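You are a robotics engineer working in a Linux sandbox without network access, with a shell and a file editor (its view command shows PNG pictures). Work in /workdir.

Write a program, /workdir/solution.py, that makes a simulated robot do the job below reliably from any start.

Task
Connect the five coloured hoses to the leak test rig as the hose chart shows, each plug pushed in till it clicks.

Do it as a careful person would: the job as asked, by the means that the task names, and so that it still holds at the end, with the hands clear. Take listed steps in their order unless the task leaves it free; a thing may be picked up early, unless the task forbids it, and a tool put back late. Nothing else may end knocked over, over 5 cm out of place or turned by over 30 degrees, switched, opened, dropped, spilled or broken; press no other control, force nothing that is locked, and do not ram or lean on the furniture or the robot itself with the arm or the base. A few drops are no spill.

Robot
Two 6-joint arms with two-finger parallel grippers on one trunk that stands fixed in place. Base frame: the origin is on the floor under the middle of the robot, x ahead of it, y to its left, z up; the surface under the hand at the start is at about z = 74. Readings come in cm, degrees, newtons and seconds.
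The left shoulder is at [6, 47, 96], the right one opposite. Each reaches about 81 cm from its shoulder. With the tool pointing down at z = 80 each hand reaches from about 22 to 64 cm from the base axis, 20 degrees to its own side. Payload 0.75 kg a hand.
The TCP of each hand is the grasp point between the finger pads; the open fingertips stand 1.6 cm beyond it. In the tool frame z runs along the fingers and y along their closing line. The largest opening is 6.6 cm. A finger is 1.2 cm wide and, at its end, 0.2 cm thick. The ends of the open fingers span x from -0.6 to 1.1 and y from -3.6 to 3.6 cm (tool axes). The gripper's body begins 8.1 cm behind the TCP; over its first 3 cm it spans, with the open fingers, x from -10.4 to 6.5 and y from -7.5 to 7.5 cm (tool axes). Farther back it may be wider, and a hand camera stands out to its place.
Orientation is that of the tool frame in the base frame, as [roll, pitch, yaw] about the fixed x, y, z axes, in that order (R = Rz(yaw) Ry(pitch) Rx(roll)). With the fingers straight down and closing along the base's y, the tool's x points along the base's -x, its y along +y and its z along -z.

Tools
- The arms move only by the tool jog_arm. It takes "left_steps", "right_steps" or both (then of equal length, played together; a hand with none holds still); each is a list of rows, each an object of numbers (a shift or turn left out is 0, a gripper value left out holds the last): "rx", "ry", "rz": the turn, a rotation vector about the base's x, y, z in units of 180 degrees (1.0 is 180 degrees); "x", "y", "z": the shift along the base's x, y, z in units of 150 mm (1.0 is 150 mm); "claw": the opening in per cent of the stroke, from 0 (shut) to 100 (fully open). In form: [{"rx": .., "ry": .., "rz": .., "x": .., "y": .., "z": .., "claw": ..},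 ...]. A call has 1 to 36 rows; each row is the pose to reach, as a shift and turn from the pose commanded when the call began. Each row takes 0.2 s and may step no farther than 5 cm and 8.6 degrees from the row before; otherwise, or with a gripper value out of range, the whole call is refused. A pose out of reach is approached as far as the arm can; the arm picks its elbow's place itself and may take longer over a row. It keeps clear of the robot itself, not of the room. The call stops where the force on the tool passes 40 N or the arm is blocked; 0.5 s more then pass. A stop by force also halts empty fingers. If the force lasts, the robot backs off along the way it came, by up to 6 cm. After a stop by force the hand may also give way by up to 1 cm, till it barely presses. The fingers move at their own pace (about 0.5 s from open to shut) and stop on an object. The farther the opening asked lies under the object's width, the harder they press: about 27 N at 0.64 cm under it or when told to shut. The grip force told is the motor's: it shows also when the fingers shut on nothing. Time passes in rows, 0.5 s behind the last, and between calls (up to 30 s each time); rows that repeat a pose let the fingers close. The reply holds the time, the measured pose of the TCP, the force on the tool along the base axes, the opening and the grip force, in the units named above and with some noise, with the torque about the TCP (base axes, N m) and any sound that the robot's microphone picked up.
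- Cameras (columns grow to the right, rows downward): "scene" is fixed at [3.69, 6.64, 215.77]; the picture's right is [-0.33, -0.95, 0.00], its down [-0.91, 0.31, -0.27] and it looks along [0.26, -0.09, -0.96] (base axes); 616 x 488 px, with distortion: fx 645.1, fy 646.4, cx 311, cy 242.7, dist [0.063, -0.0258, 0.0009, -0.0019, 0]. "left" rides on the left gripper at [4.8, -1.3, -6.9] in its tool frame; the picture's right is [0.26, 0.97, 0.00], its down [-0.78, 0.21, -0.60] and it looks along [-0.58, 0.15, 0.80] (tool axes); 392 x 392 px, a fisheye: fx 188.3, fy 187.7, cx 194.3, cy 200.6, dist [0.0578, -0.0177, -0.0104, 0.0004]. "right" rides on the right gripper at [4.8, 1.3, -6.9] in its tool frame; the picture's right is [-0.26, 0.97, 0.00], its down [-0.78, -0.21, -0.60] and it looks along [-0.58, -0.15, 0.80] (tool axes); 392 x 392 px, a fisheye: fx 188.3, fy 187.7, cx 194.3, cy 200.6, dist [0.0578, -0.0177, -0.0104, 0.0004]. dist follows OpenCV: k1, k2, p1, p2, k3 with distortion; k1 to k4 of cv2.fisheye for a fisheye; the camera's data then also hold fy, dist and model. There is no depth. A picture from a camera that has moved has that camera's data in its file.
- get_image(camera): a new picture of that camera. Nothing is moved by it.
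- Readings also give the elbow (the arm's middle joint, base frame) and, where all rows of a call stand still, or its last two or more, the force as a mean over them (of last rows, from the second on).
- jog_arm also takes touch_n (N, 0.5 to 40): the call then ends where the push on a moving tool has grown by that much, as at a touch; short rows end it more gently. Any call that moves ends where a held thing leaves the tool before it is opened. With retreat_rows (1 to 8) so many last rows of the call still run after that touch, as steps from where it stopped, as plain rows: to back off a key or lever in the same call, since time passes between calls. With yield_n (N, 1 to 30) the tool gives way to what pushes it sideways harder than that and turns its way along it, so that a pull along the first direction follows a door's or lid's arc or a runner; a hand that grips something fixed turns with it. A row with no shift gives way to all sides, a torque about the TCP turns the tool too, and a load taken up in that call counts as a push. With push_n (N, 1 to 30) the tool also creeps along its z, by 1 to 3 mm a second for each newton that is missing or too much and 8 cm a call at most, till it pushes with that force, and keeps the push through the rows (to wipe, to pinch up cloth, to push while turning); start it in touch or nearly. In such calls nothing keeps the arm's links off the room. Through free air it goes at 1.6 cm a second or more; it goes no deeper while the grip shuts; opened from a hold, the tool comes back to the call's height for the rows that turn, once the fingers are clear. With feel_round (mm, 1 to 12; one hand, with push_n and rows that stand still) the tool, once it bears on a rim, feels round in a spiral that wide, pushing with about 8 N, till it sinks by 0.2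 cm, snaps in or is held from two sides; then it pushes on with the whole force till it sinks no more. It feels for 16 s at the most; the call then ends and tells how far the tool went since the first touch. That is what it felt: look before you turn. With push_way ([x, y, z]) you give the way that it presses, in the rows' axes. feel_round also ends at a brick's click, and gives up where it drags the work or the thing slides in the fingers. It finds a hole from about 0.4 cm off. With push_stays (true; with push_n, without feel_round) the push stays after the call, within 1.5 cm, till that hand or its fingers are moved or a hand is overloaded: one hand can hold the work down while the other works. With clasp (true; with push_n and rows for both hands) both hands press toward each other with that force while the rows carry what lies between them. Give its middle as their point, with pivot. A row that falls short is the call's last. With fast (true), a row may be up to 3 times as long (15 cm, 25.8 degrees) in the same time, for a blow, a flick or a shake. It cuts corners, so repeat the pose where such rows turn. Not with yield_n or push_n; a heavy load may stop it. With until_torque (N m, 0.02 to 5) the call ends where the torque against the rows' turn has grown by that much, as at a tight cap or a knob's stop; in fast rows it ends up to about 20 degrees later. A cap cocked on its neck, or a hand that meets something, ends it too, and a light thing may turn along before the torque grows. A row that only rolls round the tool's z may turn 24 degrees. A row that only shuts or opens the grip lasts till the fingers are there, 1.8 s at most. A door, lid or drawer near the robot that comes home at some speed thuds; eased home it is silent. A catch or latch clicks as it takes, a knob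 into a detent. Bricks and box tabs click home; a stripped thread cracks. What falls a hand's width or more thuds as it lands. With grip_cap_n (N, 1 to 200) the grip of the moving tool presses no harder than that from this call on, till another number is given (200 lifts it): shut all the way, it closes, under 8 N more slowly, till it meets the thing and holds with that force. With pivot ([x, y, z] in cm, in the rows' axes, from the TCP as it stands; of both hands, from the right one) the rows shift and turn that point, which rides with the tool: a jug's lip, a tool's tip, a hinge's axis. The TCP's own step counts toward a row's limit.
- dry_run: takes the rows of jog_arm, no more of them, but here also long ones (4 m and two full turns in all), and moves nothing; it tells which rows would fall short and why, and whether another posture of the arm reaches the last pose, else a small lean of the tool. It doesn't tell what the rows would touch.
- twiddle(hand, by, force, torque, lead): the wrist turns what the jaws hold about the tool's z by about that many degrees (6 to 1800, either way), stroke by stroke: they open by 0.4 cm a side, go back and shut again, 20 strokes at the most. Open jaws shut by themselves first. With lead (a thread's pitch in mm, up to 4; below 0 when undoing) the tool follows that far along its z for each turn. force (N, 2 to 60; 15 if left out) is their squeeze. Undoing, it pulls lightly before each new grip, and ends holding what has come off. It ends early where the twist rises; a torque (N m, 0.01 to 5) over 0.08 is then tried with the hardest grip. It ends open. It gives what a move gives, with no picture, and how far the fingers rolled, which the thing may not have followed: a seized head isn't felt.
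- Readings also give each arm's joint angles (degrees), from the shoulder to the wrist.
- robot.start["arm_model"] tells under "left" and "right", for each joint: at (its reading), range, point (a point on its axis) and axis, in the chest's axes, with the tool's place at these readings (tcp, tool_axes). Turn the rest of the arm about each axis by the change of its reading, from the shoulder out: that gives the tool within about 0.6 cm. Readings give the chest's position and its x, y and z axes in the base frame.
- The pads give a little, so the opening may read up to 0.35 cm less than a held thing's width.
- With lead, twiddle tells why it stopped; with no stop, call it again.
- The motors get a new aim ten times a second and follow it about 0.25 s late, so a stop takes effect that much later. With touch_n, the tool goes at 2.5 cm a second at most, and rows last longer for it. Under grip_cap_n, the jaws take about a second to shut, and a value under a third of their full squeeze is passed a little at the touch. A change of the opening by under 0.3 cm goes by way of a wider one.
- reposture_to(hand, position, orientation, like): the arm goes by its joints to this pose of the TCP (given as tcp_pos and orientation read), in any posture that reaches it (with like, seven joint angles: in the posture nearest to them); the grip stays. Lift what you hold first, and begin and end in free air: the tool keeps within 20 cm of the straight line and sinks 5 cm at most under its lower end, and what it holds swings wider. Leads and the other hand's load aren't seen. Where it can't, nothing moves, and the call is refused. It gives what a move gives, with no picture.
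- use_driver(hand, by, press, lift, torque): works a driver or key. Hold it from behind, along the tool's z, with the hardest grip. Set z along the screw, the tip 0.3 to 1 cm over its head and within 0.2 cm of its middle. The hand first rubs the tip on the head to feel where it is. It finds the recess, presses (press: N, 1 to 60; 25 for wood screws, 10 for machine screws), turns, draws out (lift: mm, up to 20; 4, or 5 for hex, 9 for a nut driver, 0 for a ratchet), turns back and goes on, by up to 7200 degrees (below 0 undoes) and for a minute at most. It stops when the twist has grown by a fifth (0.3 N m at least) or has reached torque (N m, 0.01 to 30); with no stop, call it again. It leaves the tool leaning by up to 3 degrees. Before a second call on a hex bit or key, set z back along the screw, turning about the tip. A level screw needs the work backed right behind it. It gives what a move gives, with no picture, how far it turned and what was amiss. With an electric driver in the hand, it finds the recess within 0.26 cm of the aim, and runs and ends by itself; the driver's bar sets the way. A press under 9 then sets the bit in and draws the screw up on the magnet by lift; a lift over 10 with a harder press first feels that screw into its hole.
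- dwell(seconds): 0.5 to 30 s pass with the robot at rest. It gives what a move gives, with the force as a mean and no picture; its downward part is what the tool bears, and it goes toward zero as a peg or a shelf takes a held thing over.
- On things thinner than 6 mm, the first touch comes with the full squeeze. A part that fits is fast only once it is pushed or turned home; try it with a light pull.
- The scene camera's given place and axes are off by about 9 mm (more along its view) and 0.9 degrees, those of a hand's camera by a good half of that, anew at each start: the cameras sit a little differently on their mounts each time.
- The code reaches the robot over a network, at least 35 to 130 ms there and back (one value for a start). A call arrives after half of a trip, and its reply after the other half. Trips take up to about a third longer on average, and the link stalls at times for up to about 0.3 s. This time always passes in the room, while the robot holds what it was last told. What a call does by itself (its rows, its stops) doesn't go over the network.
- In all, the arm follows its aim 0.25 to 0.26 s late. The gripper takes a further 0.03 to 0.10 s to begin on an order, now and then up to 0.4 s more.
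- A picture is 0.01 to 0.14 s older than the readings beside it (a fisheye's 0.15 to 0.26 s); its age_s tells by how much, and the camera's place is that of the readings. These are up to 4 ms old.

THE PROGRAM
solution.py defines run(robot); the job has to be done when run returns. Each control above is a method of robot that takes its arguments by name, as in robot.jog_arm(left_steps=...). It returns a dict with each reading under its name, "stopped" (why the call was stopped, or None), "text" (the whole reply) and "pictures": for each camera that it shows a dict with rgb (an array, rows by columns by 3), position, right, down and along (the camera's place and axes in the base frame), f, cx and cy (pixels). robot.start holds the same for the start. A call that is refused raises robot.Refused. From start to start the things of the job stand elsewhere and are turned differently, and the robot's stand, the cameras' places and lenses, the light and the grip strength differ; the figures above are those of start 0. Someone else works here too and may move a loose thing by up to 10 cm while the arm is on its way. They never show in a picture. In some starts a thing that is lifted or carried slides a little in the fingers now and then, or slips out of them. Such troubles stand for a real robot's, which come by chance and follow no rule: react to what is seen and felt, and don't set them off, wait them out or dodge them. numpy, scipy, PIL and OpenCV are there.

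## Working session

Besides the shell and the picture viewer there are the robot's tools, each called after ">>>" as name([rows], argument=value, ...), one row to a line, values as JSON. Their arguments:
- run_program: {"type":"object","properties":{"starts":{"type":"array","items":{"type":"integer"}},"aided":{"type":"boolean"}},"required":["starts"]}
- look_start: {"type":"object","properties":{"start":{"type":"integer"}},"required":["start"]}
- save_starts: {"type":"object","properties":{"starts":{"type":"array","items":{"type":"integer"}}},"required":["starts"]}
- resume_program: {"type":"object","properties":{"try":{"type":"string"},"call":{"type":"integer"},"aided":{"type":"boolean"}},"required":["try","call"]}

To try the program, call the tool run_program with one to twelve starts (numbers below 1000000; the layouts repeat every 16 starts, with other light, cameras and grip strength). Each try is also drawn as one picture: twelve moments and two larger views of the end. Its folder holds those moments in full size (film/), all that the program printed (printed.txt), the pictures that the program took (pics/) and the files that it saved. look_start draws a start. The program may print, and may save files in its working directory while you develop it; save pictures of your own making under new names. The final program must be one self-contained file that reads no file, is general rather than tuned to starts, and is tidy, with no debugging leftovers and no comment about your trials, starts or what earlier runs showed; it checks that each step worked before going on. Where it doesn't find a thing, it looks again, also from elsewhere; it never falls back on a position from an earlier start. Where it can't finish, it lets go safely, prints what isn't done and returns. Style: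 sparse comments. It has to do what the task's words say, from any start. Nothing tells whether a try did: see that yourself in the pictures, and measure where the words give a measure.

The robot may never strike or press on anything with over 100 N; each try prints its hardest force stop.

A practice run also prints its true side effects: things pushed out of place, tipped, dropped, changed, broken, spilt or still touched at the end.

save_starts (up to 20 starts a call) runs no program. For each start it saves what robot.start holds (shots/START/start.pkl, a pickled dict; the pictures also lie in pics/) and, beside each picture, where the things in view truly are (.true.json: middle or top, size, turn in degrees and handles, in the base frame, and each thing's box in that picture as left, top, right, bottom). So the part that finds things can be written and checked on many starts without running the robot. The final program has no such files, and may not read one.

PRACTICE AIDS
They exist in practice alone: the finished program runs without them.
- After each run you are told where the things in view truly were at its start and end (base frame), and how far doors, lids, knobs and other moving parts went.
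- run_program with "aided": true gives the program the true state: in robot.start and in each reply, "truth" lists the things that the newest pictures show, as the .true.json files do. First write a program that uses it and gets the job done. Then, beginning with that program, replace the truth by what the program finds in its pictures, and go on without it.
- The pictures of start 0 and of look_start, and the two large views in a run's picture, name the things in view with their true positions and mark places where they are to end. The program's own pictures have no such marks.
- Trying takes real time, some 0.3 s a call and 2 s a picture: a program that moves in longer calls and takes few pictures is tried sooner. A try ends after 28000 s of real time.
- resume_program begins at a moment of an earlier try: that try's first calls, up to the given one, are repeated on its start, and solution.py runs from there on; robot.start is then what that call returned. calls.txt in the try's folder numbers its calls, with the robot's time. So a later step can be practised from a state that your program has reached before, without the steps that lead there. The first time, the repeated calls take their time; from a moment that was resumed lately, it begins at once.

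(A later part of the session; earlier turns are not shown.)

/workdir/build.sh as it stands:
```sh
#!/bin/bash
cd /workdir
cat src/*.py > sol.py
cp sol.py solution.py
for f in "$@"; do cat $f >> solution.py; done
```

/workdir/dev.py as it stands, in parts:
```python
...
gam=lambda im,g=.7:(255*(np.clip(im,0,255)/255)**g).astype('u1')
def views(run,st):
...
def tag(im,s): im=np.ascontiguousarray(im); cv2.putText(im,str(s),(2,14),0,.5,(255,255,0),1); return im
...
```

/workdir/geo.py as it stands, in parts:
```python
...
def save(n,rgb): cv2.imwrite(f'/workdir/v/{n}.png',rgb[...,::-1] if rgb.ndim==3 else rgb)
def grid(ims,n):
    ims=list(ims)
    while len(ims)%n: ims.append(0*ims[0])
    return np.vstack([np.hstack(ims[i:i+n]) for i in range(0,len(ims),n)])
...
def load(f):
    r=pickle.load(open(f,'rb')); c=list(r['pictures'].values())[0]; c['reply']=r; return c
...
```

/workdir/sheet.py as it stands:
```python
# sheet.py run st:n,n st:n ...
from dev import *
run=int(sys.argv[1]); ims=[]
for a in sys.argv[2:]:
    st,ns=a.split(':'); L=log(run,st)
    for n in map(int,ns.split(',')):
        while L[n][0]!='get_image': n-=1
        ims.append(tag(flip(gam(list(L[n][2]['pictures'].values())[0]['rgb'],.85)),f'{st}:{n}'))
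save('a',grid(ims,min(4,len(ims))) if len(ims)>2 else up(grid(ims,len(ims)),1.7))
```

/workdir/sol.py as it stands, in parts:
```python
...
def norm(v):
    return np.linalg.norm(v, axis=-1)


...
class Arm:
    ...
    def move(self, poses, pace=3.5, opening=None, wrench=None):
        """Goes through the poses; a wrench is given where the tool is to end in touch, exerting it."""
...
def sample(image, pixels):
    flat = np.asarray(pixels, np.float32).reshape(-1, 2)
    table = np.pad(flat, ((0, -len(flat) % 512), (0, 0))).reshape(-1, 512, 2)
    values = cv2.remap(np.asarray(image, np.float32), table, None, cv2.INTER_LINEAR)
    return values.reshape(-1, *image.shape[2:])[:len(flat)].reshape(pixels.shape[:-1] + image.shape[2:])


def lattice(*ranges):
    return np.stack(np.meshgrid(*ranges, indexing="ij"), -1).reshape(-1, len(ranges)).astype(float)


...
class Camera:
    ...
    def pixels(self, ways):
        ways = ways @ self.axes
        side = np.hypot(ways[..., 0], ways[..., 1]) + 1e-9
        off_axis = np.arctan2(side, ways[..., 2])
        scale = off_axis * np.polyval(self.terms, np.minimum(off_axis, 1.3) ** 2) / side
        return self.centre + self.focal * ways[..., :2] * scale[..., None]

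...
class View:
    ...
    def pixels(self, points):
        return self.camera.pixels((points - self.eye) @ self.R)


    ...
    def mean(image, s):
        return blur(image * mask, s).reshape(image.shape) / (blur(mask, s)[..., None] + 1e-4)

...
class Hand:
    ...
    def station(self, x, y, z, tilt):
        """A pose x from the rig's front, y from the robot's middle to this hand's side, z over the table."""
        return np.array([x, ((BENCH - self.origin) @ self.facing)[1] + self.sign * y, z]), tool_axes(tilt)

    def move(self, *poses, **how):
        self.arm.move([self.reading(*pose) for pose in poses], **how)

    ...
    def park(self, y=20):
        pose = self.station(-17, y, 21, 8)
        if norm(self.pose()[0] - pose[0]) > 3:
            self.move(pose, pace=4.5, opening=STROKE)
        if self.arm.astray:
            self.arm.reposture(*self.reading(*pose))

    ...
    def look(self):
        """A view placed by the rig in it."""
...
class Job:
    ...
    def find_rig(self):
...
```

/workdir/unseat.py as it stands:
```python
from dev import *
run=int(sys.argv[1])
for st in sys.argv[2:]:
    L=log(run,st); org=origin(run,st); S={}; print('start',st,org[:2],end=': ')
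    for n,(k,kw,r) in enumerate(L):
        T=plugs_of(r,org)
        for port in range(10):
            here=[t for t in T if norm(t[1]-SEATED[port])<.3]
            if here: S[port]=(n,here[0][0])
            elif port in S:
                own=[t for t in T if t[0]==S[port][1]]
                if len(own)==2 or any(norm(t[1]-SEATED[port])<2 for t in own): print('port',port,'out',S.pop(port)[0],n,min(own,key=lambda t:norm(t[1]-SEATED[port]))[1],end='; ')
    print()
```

View /workdir/v/a.png

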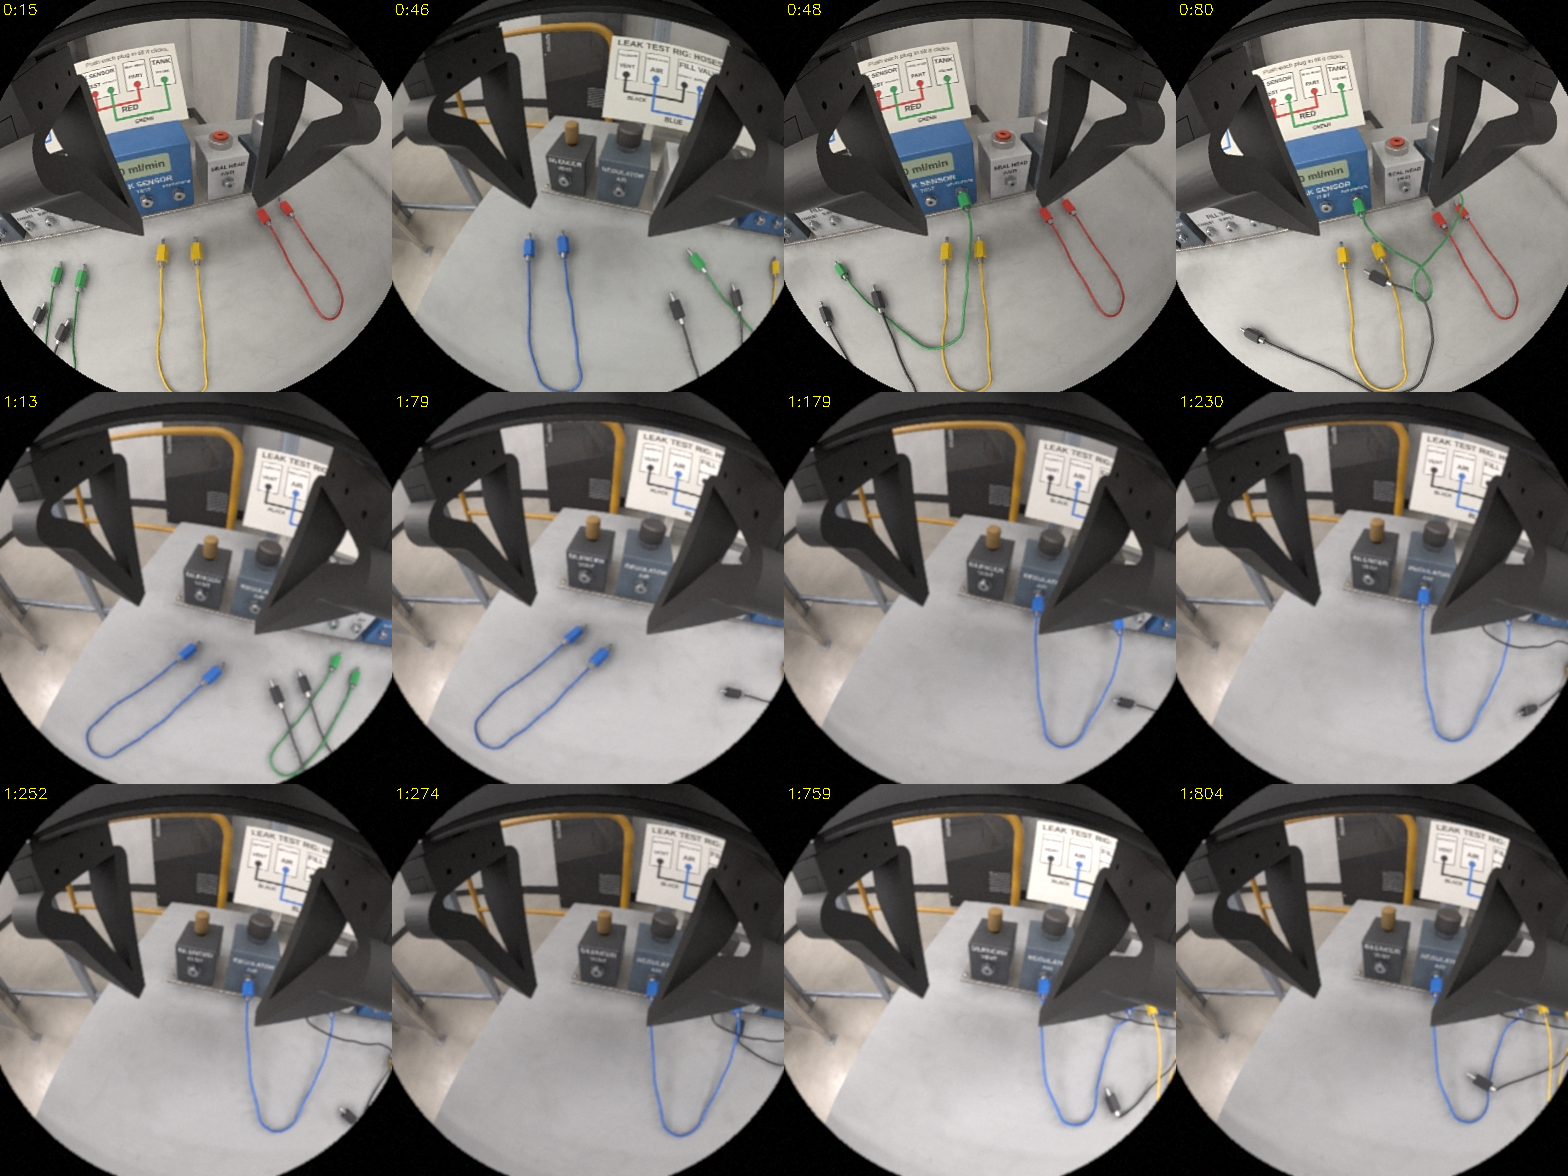

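```bash
cd /workdir && cat >> dev.py <<'E'
def topview(vs,x0=-36,x1=0,y0=-46,y1=46,s=8,z=.5):
    xs,ys=np.arange(x1,x0,-1/s),np.arange(y1,y0,-1/s); P=lattice(xs,ys,[z]).reshape(len(xs),len(ys),3); best=np.full(P.shape[:2],1e9); o=np.zeros(P.shape,'f4')
    for v in vs:
        px=v.pixels(P).astype('f4'); d=norm(P-v.eye)+100*(sample(v.free,px)<.5); m=d<best; best[m]=d[m]; o[m]=cv2.remap(v.rgb,px,None,cv2.INTER_CUBIC)[m]
    return np.clip(o,0,255).astype('u1')
E
python3 - <<'E'
from dev import *
ims=[]
for st,yc in((0,10),(1,10),(2,8),(6,5),(6,-20),(13,-12)):
    L,V=views(11,st); vs=[v for n,v in V.items() if 12<=n<=22 and v.op>6]
    ims.append(tag(topview(vs,-36,-4,yc-16,yc+16,14),st))
save('a',grid(ims,3))
E
```

```text
(no output)
```

View /workdir/v/a.png

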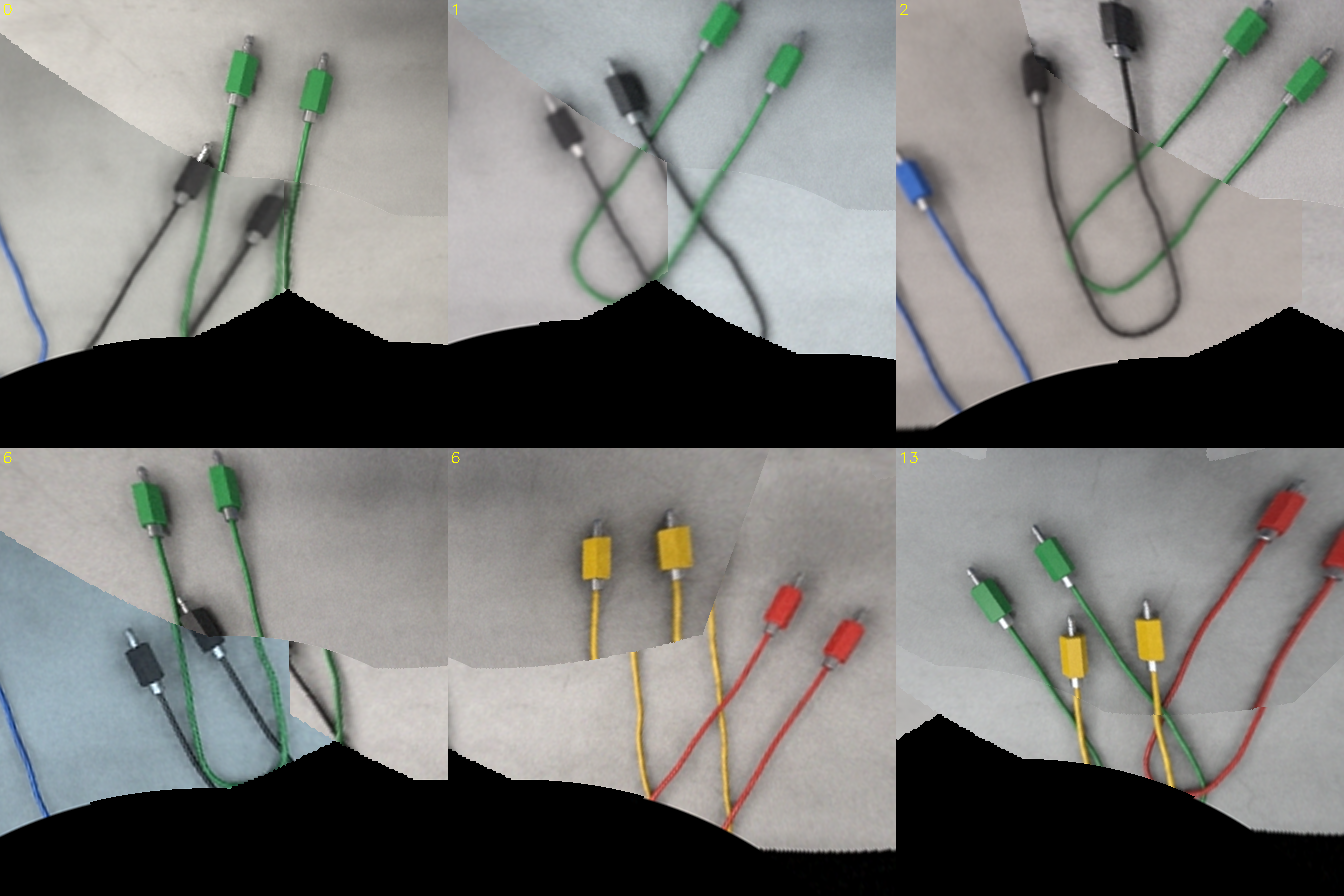

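```bash
cd /workdir && python3 - <<'E'
import json,glob,numpy as np,cv2
for s in range(16):
    T=json.load(open(glob.glob(f'shots/{s}/pics/*scene*.true.json')[0])); T=T if isinstance(T,list) else T.get('things',T)
    H=[t for t in T if t['name'].endswith('hose')]; o=[]
    for i,a in enumerate(H):
        for b in H[:i]:
            A,B=(cv2.convexHull(np.array(h['corners'],'f4')[:,:2]) for h in (a,b)); ar,pts=cv2.intersectConvexConvex(A,B)
            if ar>0: o.append('%s/%s %.0f@%s'%(a['name'][:3],b['name'][:3],ar,pts.mean((0,1)).round()))
    print(s,*o)
E
cat > survey.py <<'E'

def _work(self):
    self.find_rig()
    for h in self.hands: h.park()
    for h in self.hands:
        o=self.hands[h is self.hands[0]]; o.park(38)
        for y in (22,12,2):
            h.move(h.station(-21,y,9,0)); h.look()
        h.park()
Job.work=_work
E
./build.sh survey.py trace.py
```

```text
Traceback (most recent call last):
  File "<stdin>", line 7, in <module>
  File "<stdin>", line 7, in <genexpr>
cv2.error: OpenCV(4.12.0) /io/opencv/modules/imgproc/src/convhull.cpp:143: error: (-215:Assertion failed) total >= 0 && (depth == CV_32F || depth == CV_32S) in function 'convexHull'
```

```bash
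cd /workdir && python3 - <<'E'
import json,glob,numpy as np,cv2
for s in range(16):
    H={}
    for f in glob.glob(f'shots/{s}/pics/*.true.json'):
        T=json.load(open(f)); T=T if isinstance(T,list) else T.get('things',T)
        H.update({t['name']:t for t in T if t['name'].endswith('hose')})
    H=list(H.values()); o=[]
    for i,a in enumerate(H):
        for b in H[:i]:
            A,B=(cv2.convexHull(np.array(h['corners'],'f4')[:,:2].copy()) for h in (a,b)); ar,pts=cv2.intersectConvexConvex(A,B)
            if ar>0: o.append('%s/%s %.0f@%s'%(a['name'][:3],b['name'][:3],ar,pts.mean((0,1)).round()))
    print(s,len(H),*o)
E
```

```text
0 5 gre/bla 10@[34.  5.]
1 5 gre/bla 27@[38.  2.]
2 5 gre/bla 28@[36. 13.]
3 5
4 5
5 5 blu/bla 28@[33. 24.]
6 5 red/yel 23@[ 28. -19.] gre/bla 32@[33.  4.]
7 5 blu/bla 14@[34. 11.]
8 5 gre/yel 21@[29. -9.]
9 5 gre/bla 3@[23. 14.]
10 5
11 5
12 5 gre/bla 32@[38.  9.]
13 5 blu/bla 4@[33. 22.] red/yel 2@[ 30. -20.] gre/yel 44@[ 32. -18.] gre/red 7@[ 30. -21.]
14 5 gre/bla 14@[35.  3.]
15 5
```

>>> run_program(starts=[1,5,6,7,8,12,13,14], aided=true)

```text
start 1: the program ran to its end; ended at 44 s after 30 calls; force stops 0; side effects: none; picture: runs/012_start1/film.png
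truly, at the start (base frame, cm): black hose middle [34.4, -0.3, 74.4]; black hose plug middle [44.2, 8.1, 74.8], turned -60.0 degrees; black hose plug middle [46.6, 3.4, 74.8], turned -65.0 degrees; blue hose middle [35.4, 26.6, 74.3]; blue hose plug middle [47.7, 22.8, 74.8], turned -119.0 degrees; blue hose plug middle [45.0, 18.1, 74.8], turned -119.0 degrees; yellow hose middle [33.5, -24.7, 74.3]; yellow hose plug middle [45.8, -21.1, 74.8], turned -86.0 degrees; yellow hose plug middle [46.2, -26.5, 74.8], turned -86.0 degrees; red hose middle [29.8, -37.8, 74.3]; red hose plug middle [42.6, -38.2, 74.8], turned -104.0 degrees; red hose plug middle [41.3, -43.4, 74.8], turned -104.0 degrees; green hose middle [39.4, 0.8, 74.4]; green hose plug middle [51.5, -3.5, 74.8], turned -122.0 degrees; green hose plug middle [48.6, -8.1, 74.8], turned -119.0 degrees
truly, at the end (base frame, cm): black hose middle [34.4, -0.3, 74.4]; black hose plug middle [44.2, 8.1, 74.8], turned -60.0 degrees; black hose plug middle [46.6, 3.4, 74.8], turned -65.0 degrees; blue hose middle [35.4, 26.6, 74.3]; blue hose plug middle [47.7, 22.8, 74.8], turned -119.0 degrees; blue hose plug middle [45.0, 18.1, 74.8], turned -119.0 degrees; yellow hose middle [33.5, -24.7, 74.3]; yellow hose plug middle [45.8, -21.1, 74.8], turned -86.0 degrees; yellow hose plug middle [46.2, -26.5, 74.8], turned -86.0 degrees; red hose middle [29.8, -37.8, 74.3]; red hose plug middle [42.6, -38.2, 74.8], turned -104.0 degrees; red hose plug middle [41.3, -43.4, 74.8], turned -104.0 degrees; green hose middle [39.4, 0.8, 74.4]; green hose plug middle [51.5, -3.5, 74.8], turned -122.0 degrees; green hose plug middle [48.6, -8.1, 74.8], turned -119.0 degrees; hose chart middle [79.3, -7.1, 87.5], turned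 -93.0 degrees
Not connected: VENT, AIR, EXHAUST, SUPPLY, OUT, INLET, TEST, REFERENCE, PART, VOLUME
real 61 cpu 7

start 5: the program ran to its end; ended at 41 s after 30 calls; force stops 0; side effects: none; picture: runs/012_start5/film.png
truly, at the start (base frame, cm): black hose middle [37.3, 22.6, 74.3]; black hose plug middle [49.8, 20.0, 74.8], turned -114.0 degrees; black hose plug middle [47.6, 15.1, 74.8], turned -114.0 degrees; blue hose middle [27.6, 25.7, 74.4]; blue hose plug middle [39.8, 28.8, 74.8], turned -91.0 degrees; blue hose plug middle [40.5, 22.9, 74.8], turned -88.0 degrees; yellow hose middle [28.4, -15.1, 74.3]; yellow hose plug middle [40.0, -9.8, 74.8], turned -78.0 degrees; yellow hose plug middle [41.2, -15.1, 74.8], turned -78.0 degrees; red hose middle [34.4, -30.7, 74.3]; red hose plug middle [46.6, -27.1, 74.8], turned -86.0 degrees; red hose plug middle [47.0, -32.5, 74.8], turned -86.0 degrees; green hose middle [34.6, 7.8, 74.3]; green hose plug middle [47.4, 8.2, 74.8], turned -100.0 degrees; green hose plug middle [46.4, 2.9, 74.8], turned -100.0 degrees
truly, at the end (base frame, cm): black hose middle [37.3, 22.6, 74.3]; black hose plug middle [49.8, 20.0, 74.8], turned -114.0 degrees; black hose plug middle [47.6, 15.1, 74.8], turned -114.0 degrees; blue hose middle [27.6, 25.7, 74.4]; blue hose plug middle [39.8, 28.8, 74.8], turned -91.0 degrees; blue hose plug middle [40.5, 22.9, 74.8], turned -88.0 degrees; yellow hose middle [28.4, -15.1, 74.3]; yellow hose plug middle [40.0, -9.8, 74.8], turned -78.0 degrees; yellow hose plug middle [41.2, -15.1, 74.8], turned -78.0 degrees; red hose middle [34.4, -30.7, 74.3]; red hose plug middle [46.6, -27.1, 74.8], turned -86.0 degrees; red hose plug middle [47.0,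 -32.5, 74.8], turned -86.0 degrees; green hose middle [34.6, 7.8, 74.3]; green hose plug middle [47.4, 8.2, 74.8], turned -100.0 degrees; green hose plug middle [46.4, 2.9, 74.8], turned -100.0 degrees; hose chart middle [78.7, -6.2, 87.5], turned -89.0 degrees
Not connected: VENT, AIR, EXHAUST, SUPPLY, OUT, INLET, TEST, REFERENCE, PART, VOLUME
real 56 cpu 7

start 6: the program ran to its end; ended at 42 s after 30 calls; force stops 0; side effects: none; picture: runs/012_start6/film.png
truly, at the start (base frame, cm): black hose middle [28.6, 2.1, 74.3]; black hose plug middle [37.9, 10.9, 74.8], turned -63.0 degrees; black hose plug middle [40.3, 6.7, 74.8], turned -57.0 degrees; blue hose middle [31.4, 22.5, 74.3]; blue hose plug middle [42.2, 29.5, 74.8], turned -69.0 degrees; blue hose plug middle [44.1, 24.5, 74.8], turned -69.0 degrees; yellow hose middle [33.3, -18.3, 74.4]; yellow hose plug middle [45.4, -14.4, 74.8], turned -91.0 degrees; yellow hose plug middle [46.1, -19.8, 74.8], turned -84.0 degrees; red hose middle [30.8, -21.2, 74.6]; red hose plug middle [42.7, -25.5, 74.8], turned -118.0 degrees; red hose plug middle [40.3, -29.9, 74.8], turned -121.0 degrees; green hose middle [37.5, 4.9, 74.4]; green hose plug middle [49.1, 10.2, 74.8], turned -77.0 degrees; green hose plug middle [50.2, 5.0, 74.8], turned -77.0 degrees
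truly, at the end (base frame, cm): black hose middle [28.6, 2.1, 74.3]; black hose plug middle [37.9, 10.9, 74.8], turned -63.0 degrees; black hose plug middle [40.3, 6.7, 74.8], turned -57.0 degrees; blue hose middle [31.4, 22.5, 74.3]; blue hose plug middle [42.2, 29.5, 74.8], turned -69.0 degrees; blue hose plug middle [44.1, 24.5, 74.8], turned -69.0 degrees; yellow hose middle [33.3, -18.3, 74.4]; yellow hose plug middle [45.4, -14.4, 74.8], turned -91.0 degrees; yellow hose plug middle [46.1, -19.8, 74.8], turned -84.0 degrees; red hose middle [30.8, -21.2, 74.6]; red hose plug middle [42.7, -25.5, 74.8], turned -118.0 degrees; red hose plug middle [40.3, -29.9, 74.8], turned -121.0 degrees; green hose middle [37.5, 4.9, 74.4]; green hose plug middle [49.1, 10.2, 74.8], turned -77.0 degrees; green hose plug middle [50.2, 5.0, 74.8], turned -77.0 degrees
Not connected: VENT, AIR, EXHAUST, SUPPLY, OUT, INLET, TEST, REFERENCE, PART, VOLUME
real 56 cpu 8

start 7: the program ran to its end; ended at 43 s after 30 calls; force stops 0; side effects: none; picture: runs/012_start7/film.png
truly, at the start (base frame, cm): black hose middle [32.6, 9.3, 74.4]; black hose plug middle [45.1, 12.1, 74.8], turned -90.0 degrees; black hose plug middle [45.0, 6.6, 74.8], turned -90.0 degrees; blue hose middle [38.5, 14.6, 74.3]; blue hose plug middle [47.8, 23.3, 74.8], turned -59.0 degrees; blue hose plug middle [50.6, 18.7, 74.8], turned -59.0 degrees; yellow hose middle [30.1, -8.8, 74.4]; yellow hose plug middle [43.3, -9.8, 74.8], turned -100.0 degrees; yellow hose plug middle [41.3, -13.5, 74.8], turned -98.0 degrees; red hose middle [36.7, -29.7, 74.3]; red hose plug middle [48.7, -25.4, 74.8], turned -82.0 degrees; red hose plug middle [49.4, -30.8, 74.8], turned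 -82.0 degrees; green hose middle [38.6, -3.6, 74.3]; green hose plug middle [50.7, 0.8, 74.8], turned -82.0 degrees; green hose plug middle [51.2, -4.6, 74.8], turned -82.0 degrees
truly, at the end (base frame, cm): black hose middle [32.6, 9.3, 74.4]; black hose plug middle [45.1, 12.1, 74.8], turned -90.0 degrees; black hose plug middle [45.0, 6.6, 74.8], turned -90.0 degrees; blue hose middle [38.5, 14.6, 74.3]; blue hose plug middle [47.8, 23.3, 74.8], turned -59.0 degrees; blue hose plug middle [50.6, 18.7, 74.8], turned -59.0 degrees; yellow hose middle [30.1, -8.8, 74.4]; yellow hose plug middle [43.3, -9.8, 74.8], turned -100.0 degrees; yellow hose plug middle [41.3, -13.5, 74.8], turned -98.0 degrees; red hose middle [36.7, -29.7, 74.3]; red hose plug middle [48.7, -25.4, 74.8], turned -82.0 degrees; red hose plug middle [49.4, -30.8, 74.8], turned -82.0 degrees; green hose middle [38.6, -3.6, 74.3]; green hose plug middle [50.7, 0.8, 74.8], turned -82.0 degrees; green hose plug middle [51.2, -4.6, 74.8], turned -82.0 degrees
Not connected: VENT, AIR, EXHAUST, SUPPLY, OUT, INLET, TEST, REFERENCE, PART, VOLUME
real 65 cpu 8

start 8: the program ran to its end; ended at 41 s after 30 calls; force stops 0; side effects: none; picture: runs/012_start8/film.png
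truly, at the start (base frame, cm): black hose middle [35.8, 15.2, 74.3]; black hose plug middle [47.9, 19.4, 74.8], turned -83.0 degrees; black hose plug middle [48.6, 14.0, 74.8], turned -83.0 degrees; blue hose middle [31.9, 36.0, 74.3]; blue hose plug middle [43.7, 41.1, 74.8], turned -79.0 degrees; blue hose plug middle [44.7, 35.8, 74.8], turned -79.0 degrees; yellow hose middle [32.4, -10.0, 74.4]; yellow hose plug middle [45.3, -9.3, 74.8], turned -94.0 degrees; yellow hose plug middle [44.3, -14.4, 74.8], turned -99.0 degrees; red hose middle [38.4, -27.5, 74.3]; red hose plug middle [51.0, -25.2, 74.8], turned -92.0 degrees; red hose plug middle [50.8, -30.6, 74.8], turned -92.0 degrees; green hose middle [33.7, -6.0, 74.5]; green hose plug middle [43.7, 2.1, 74.8], turned -66.0 degrees; green hose plug middle [46.0, -2.7, 74.8], turned -64.0 degrees
truly, at the end (base frame, cm): black hose middle [35.8, 15.2, 74.3]; black hose plug middle [47.9, 19.4, 74.8], turned -83.0 degrees; black hose plug middle [48.6, 14.0, 74.8], turned -83.0 degrees; blue hose middle [31.9, 36.0, 74.3]; blue hose plug middle [43.7, 41.1, 74.8], turned -79.0 degrees; blue hose plug middle [44.7, 35.8, 74.8], turned -79.0 degrees; yellow hose middle [32.4, -10.0, 74.4]; yellow hose plug middle [45.3, -9.3, 74.8], turned -94.0 degrees; yellow hose plug middle [44.3, -14.4, 74.8], turned -99.0 degrees; red hose middle [38.4, -27.5, 74.3]; red hose plug middle [51.0, -25.2, 74.8], turned -92.0 degrees; red hose plug middle [50.8, -30.6, 74.8], turned -92.0 degrees; green hose middle [33.7, -6.0, 74.5]; green hose plug middle [43.7, 2.1, 74.8], turned -66.0 degrees; green hose plug middle [46.0, -2.7, 74.8], turned -64.0 degrees; hose chart middle [78.8, 0.8, 87.5], turned -93.0 degrees
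Not connected: VENT, AIR, EXHAUST, SUPPLY, OUT, INLET, TEST, REFERENCE, PART, VOLUME
real 57 cpu 8

start 12: the program ran to its end; ended at 40 s after 30 calls; force stops 0; side effects: none; picture: runs/012_start12/film.png
truly, at the start (base frame, cm): black hose middle [32.7, 3.8, 74.4]; black hose plug middle [40.6, 14.1, 74.8], turned -51.0 degrees; black hose plug middle [43.8, 9.8, 74.8], turned -50.0 degrees; blue hose middle [38.9, 23.8, 74.3]; blue hose plug middle [50.7, 28.7, 74.8], turned -80.0 degrees; blue hose plug middle [51.7, 23.4, 74.8], turned -80.0 degrees; yellow hose middle [33.9, -8.8, 74.3]; yellow hose plug middle [46.7, -7.6, 74.8], turned -97.0 degrees; yellow hose plug middle [46.0, -13.0, 74.8], turned -97.0 degrees; red hose middle [35.7, -29.5, 74.3]; red hose plug middle [46.6, -22.9, 74.8], turned -71.0 degrees; red hose plug middle [48.4, -28.0, 74.8], turned -71.0 degrees; green hose middle [38.7, 8.9, 74.3]; green hose plug middle [51.0, 12.5, 74.8], turned -86.0 degrees; green hose plug middle [51.4, 7.1, 74.8], turned -86.0 degrees
truly, at the end (base frame, cm): black hose middle [32.7, 3.8, 74.4]; black hose plug middle [40.6, 14.1, 74.8], turned -51.0 degrees; black hose plug middle [43.8, 9.8, 74.8], turned -50.0 degrees; blue hose middle [38.9, 23.8, 74.3]; blue hose plug middle [50.7, 28.7, 74.8], turned -80.0 degrees; blue hose plug middle [51.7, 23.4, 74.8], turned -80.0 degrees; yellow hose middle [33.9, -8.8, 74.3]; yellow hose plug middle [46.7, -7.6, 74.8], turned -97.0 degrees; yellow hose plug middle [46.0, -13.0, 74.8], turned -97.0 degrees; red hose middle [35.7, -29.5, 74.3]; red hose plug middle [46.6, -22.9, 74.8], turned -71.0 degrees; red hose plug middle [48.4, -28.0, 74.8], turned -71.0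 degrees; green hose middle [38.7, 8.9, 74.3]; green hose plug middle [51.0, 12.5, 74.8], turned -86.0 degrees; green hose plug middle [51.4, 7.1, 74.8], turned -86.0 degrees
Not connected: VENT, AIR, EXHAUST, SUPPLY, OUT, INLET, TEST, REFERENCE, PART, VOLUME
real 58 cpu 8

start 13: the program ran to its end; ended at 43 s after 30 calls; force stops 0; side effects: none; picture: runs/012_start13/film.png
truly, at the start (base frame, cm): black hose middle [37.4, 17.0, 74.4]; black hose plug middle [49.0, 11.5, 74.8], turned -127.0 degrees; black hose plug middle [45.6, 7.3, 74.8], turned -129.0 degrees; blue hose middle [39.4, 23.6, 74.4]; blue hose plug middle [52.3, 25.5, 74.8], turned -94.0 degrees; blue hose plug middle [51.5, 20.1, 74.8], turned -94.0 degrees; yellow hose middle [26.9, -18.2, 74.5]; yellow hose plug middle [38.6, -13.6, 74.8], turned -85.0 degrees; yellow hose plug middle [39.8, -19.0, 74.9], turned -85.0 degrees; red hose middle [36.2, -24.7, 74.4]; red hose plug middle [48.5, -28.4, 74.8], turned -122.0 degrees; red hose plug middle [45.8, -33.1, 74.8], turned -118.0 degrees; green hose middle [33.5, -16.8, 74.4]; green hose plug middle [42.4, -7.6, 74.8], turned -56.0 degrees; green hose plug middle [45.3, -12.1, 74.8], turned -57.0 degrees
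truly, at the end (base frame, cm): black hose middle [37.4, 17.0, 74.4]; black hose plug middle [49.0, 11.5, 74.8], turned -127.0 degrees; black hose plug middle [45.6, 7.3, 74.8], turned -129.0 degrees; blue hose middle [39.4, 23.6, 74.4]; blue hose plug middle [52.3, 25.5, 74.8], turned -94.0 degrees; blue hose plug middle [51.5, 20.1, 74.8], turned -94.0 degrees; yellow hose middle [26.9, -18.2, 74.5]; yellow hose plug middle [38.6, -13.6, 74.8], turned -85.0 degrees; yellow hose plug middle [39.8, -19.0, 74.9], turned -85.0 degrees; red hose middle [36.2, -24.7, 74.4]; red hose plug middle [48.5, -28.4, 74.8], turned -122.0 degrees; red hose plug middle [45.8, -33.1, 74.8], turned -118.0 degrees; green hose middle [33.5, -16.8, 74.4]; green hose plug middle [42.4, -7.6, 74.8], turned -56.0 degrees; green hose plug middle [45.3, -12.1, 74.8], turned -57.0 degrees; hose chart middle [80.6, -8.0, 87.5], turned -90.0 degrees
Not connected: VENT, AIR, EXHAUST, SUPPLY, OUT, INLET, TEST, REFERENCE, PART, VOLUME
real 61 cpu 8

start 14: the program ran to its end; ended at 41 s after 30 calls; force stops 0; side effects: none; picture: runs/012_start14/film.png
truly, at the start (base frame, cm): black hose middle [28.1, 5.3, 74.4]; black hose plug middle [40.7, 6.3, 74.8], turned -98.0 degrees; black hose plug middle [40.2, 0.9, 74.8], turned -97.0 degrees; blue hose middle [32.3, 29.3, 74.3]; blue hose plug middle [44.7, 32.6, 74.8], turned -87.0 degrees; blue hose plug middle [44.9, 27.2, 74.8], turned -87.0 degrees; yellow hose middle [30.7, -7.0, 74.3]; yellow hose plug middle [43.5, -6.5, 74.8], turned -100.0 degrees; yellow hose plug middle [42.6, -11.8, 74.8], turned -100.0 degrees; red hose middle [31.7, -35.6, 74.3]; red hose plug middle [42.8, -29.3, 74.8], turned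 -72.0 degrees; red hose plug middle [44.4, -34.4, 74.8], turned -72.0 degrees; green hose middle [39.7, 1.6, 74.3]; green hose plug middle [52.2, 4.1, 74.8], turned -91.0 degrees; green hose plug middle [52.1, -1.3, 74.8], turned -91.0 degrees
truly, at the end (base frame, cm): black hose middle [28.1, 5.3, 74.4]; black hose plug middle [40.7, 6.3, 74.8], turned -98.0 degrees; black hose plug middle [40.2, 0.9, 74.8], turned -97.0 degrees; blue hose middle [32.3, 29.3, 74.3]; blue hose plug middle [44.7, 32.6, 74.8], turned -87.0 degrees; blue hose plug middle [44.9, 27.2, 74.8], turned -87.0 degrees; yellow hose middle [30.7, -7.0, 74.3]; yellow hose plug middle [43.5, -6.5, 74.8], turned -100.0 degrees; yellow hose plug middle [42.6, -11.8, 74.8], turned -100.0 degrees; red hose middle [31.7, -35.6, 74.3]; red hose plug middle [42.8, -29.3, 74.8], turned -72.0 degrees; red hose plug middle [44.4, -34.4, 74.8], turned -72.0 degrees; green hose middle [39.7, 1.6, 74.3]; green hose plug middle [52.2, 4.1, 74.8], turned -91.0 degrees; green hose plug middle [52.1, -1.3, 74.8], turned -91.0 degrees
Not connected: VENT, AIR, EXHAUST, SUPPLY, OUT, INLET, TEST, REFERENCE, PART, VOLUME
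real 62 cpu 8
```

```bash
cd /workdir; python3 - <<'E'
from dev import *
ims=[]
for st,x,y in((1,38,2),(5,33,24),(6,28,-19),(6,33,4),(7,34,11),(8,29,-9),(12,38,9),(13,33,22),(13,31,-19),(14,35,3)):
    L,V=views(12,st); v=next(iter(V.values())); c=np.array([x,y,74])-v.org; v=min(V.values(),key=lambda v:norm(v.eye-c))
    ims.append(tag(gam(topview([v],c[0]-9,c[0]+9,c[1]-8,c[1]+8,19),.9),(st,round(v.match,2))))
print(list(V))
save('a',grid(ims,5))
E
```

```text
[12, 15, 18, 23, 26, 29]
```

View /workdir/v/a.png

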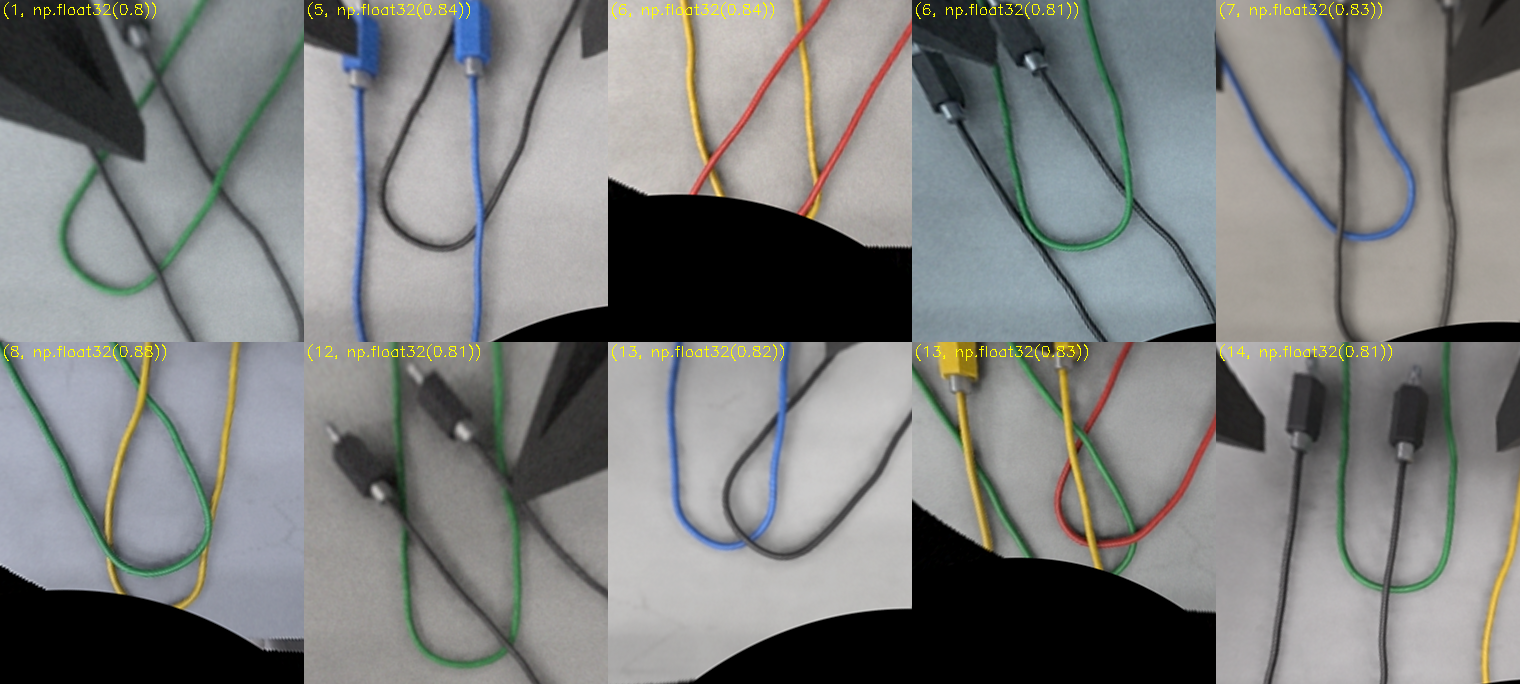

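```bash
cd /workdir
python3 sheet.py 11 13:241,244,402,411 2:530,552,1250,1400 9:201,210 0:152,163
```

```text
(no output)
```

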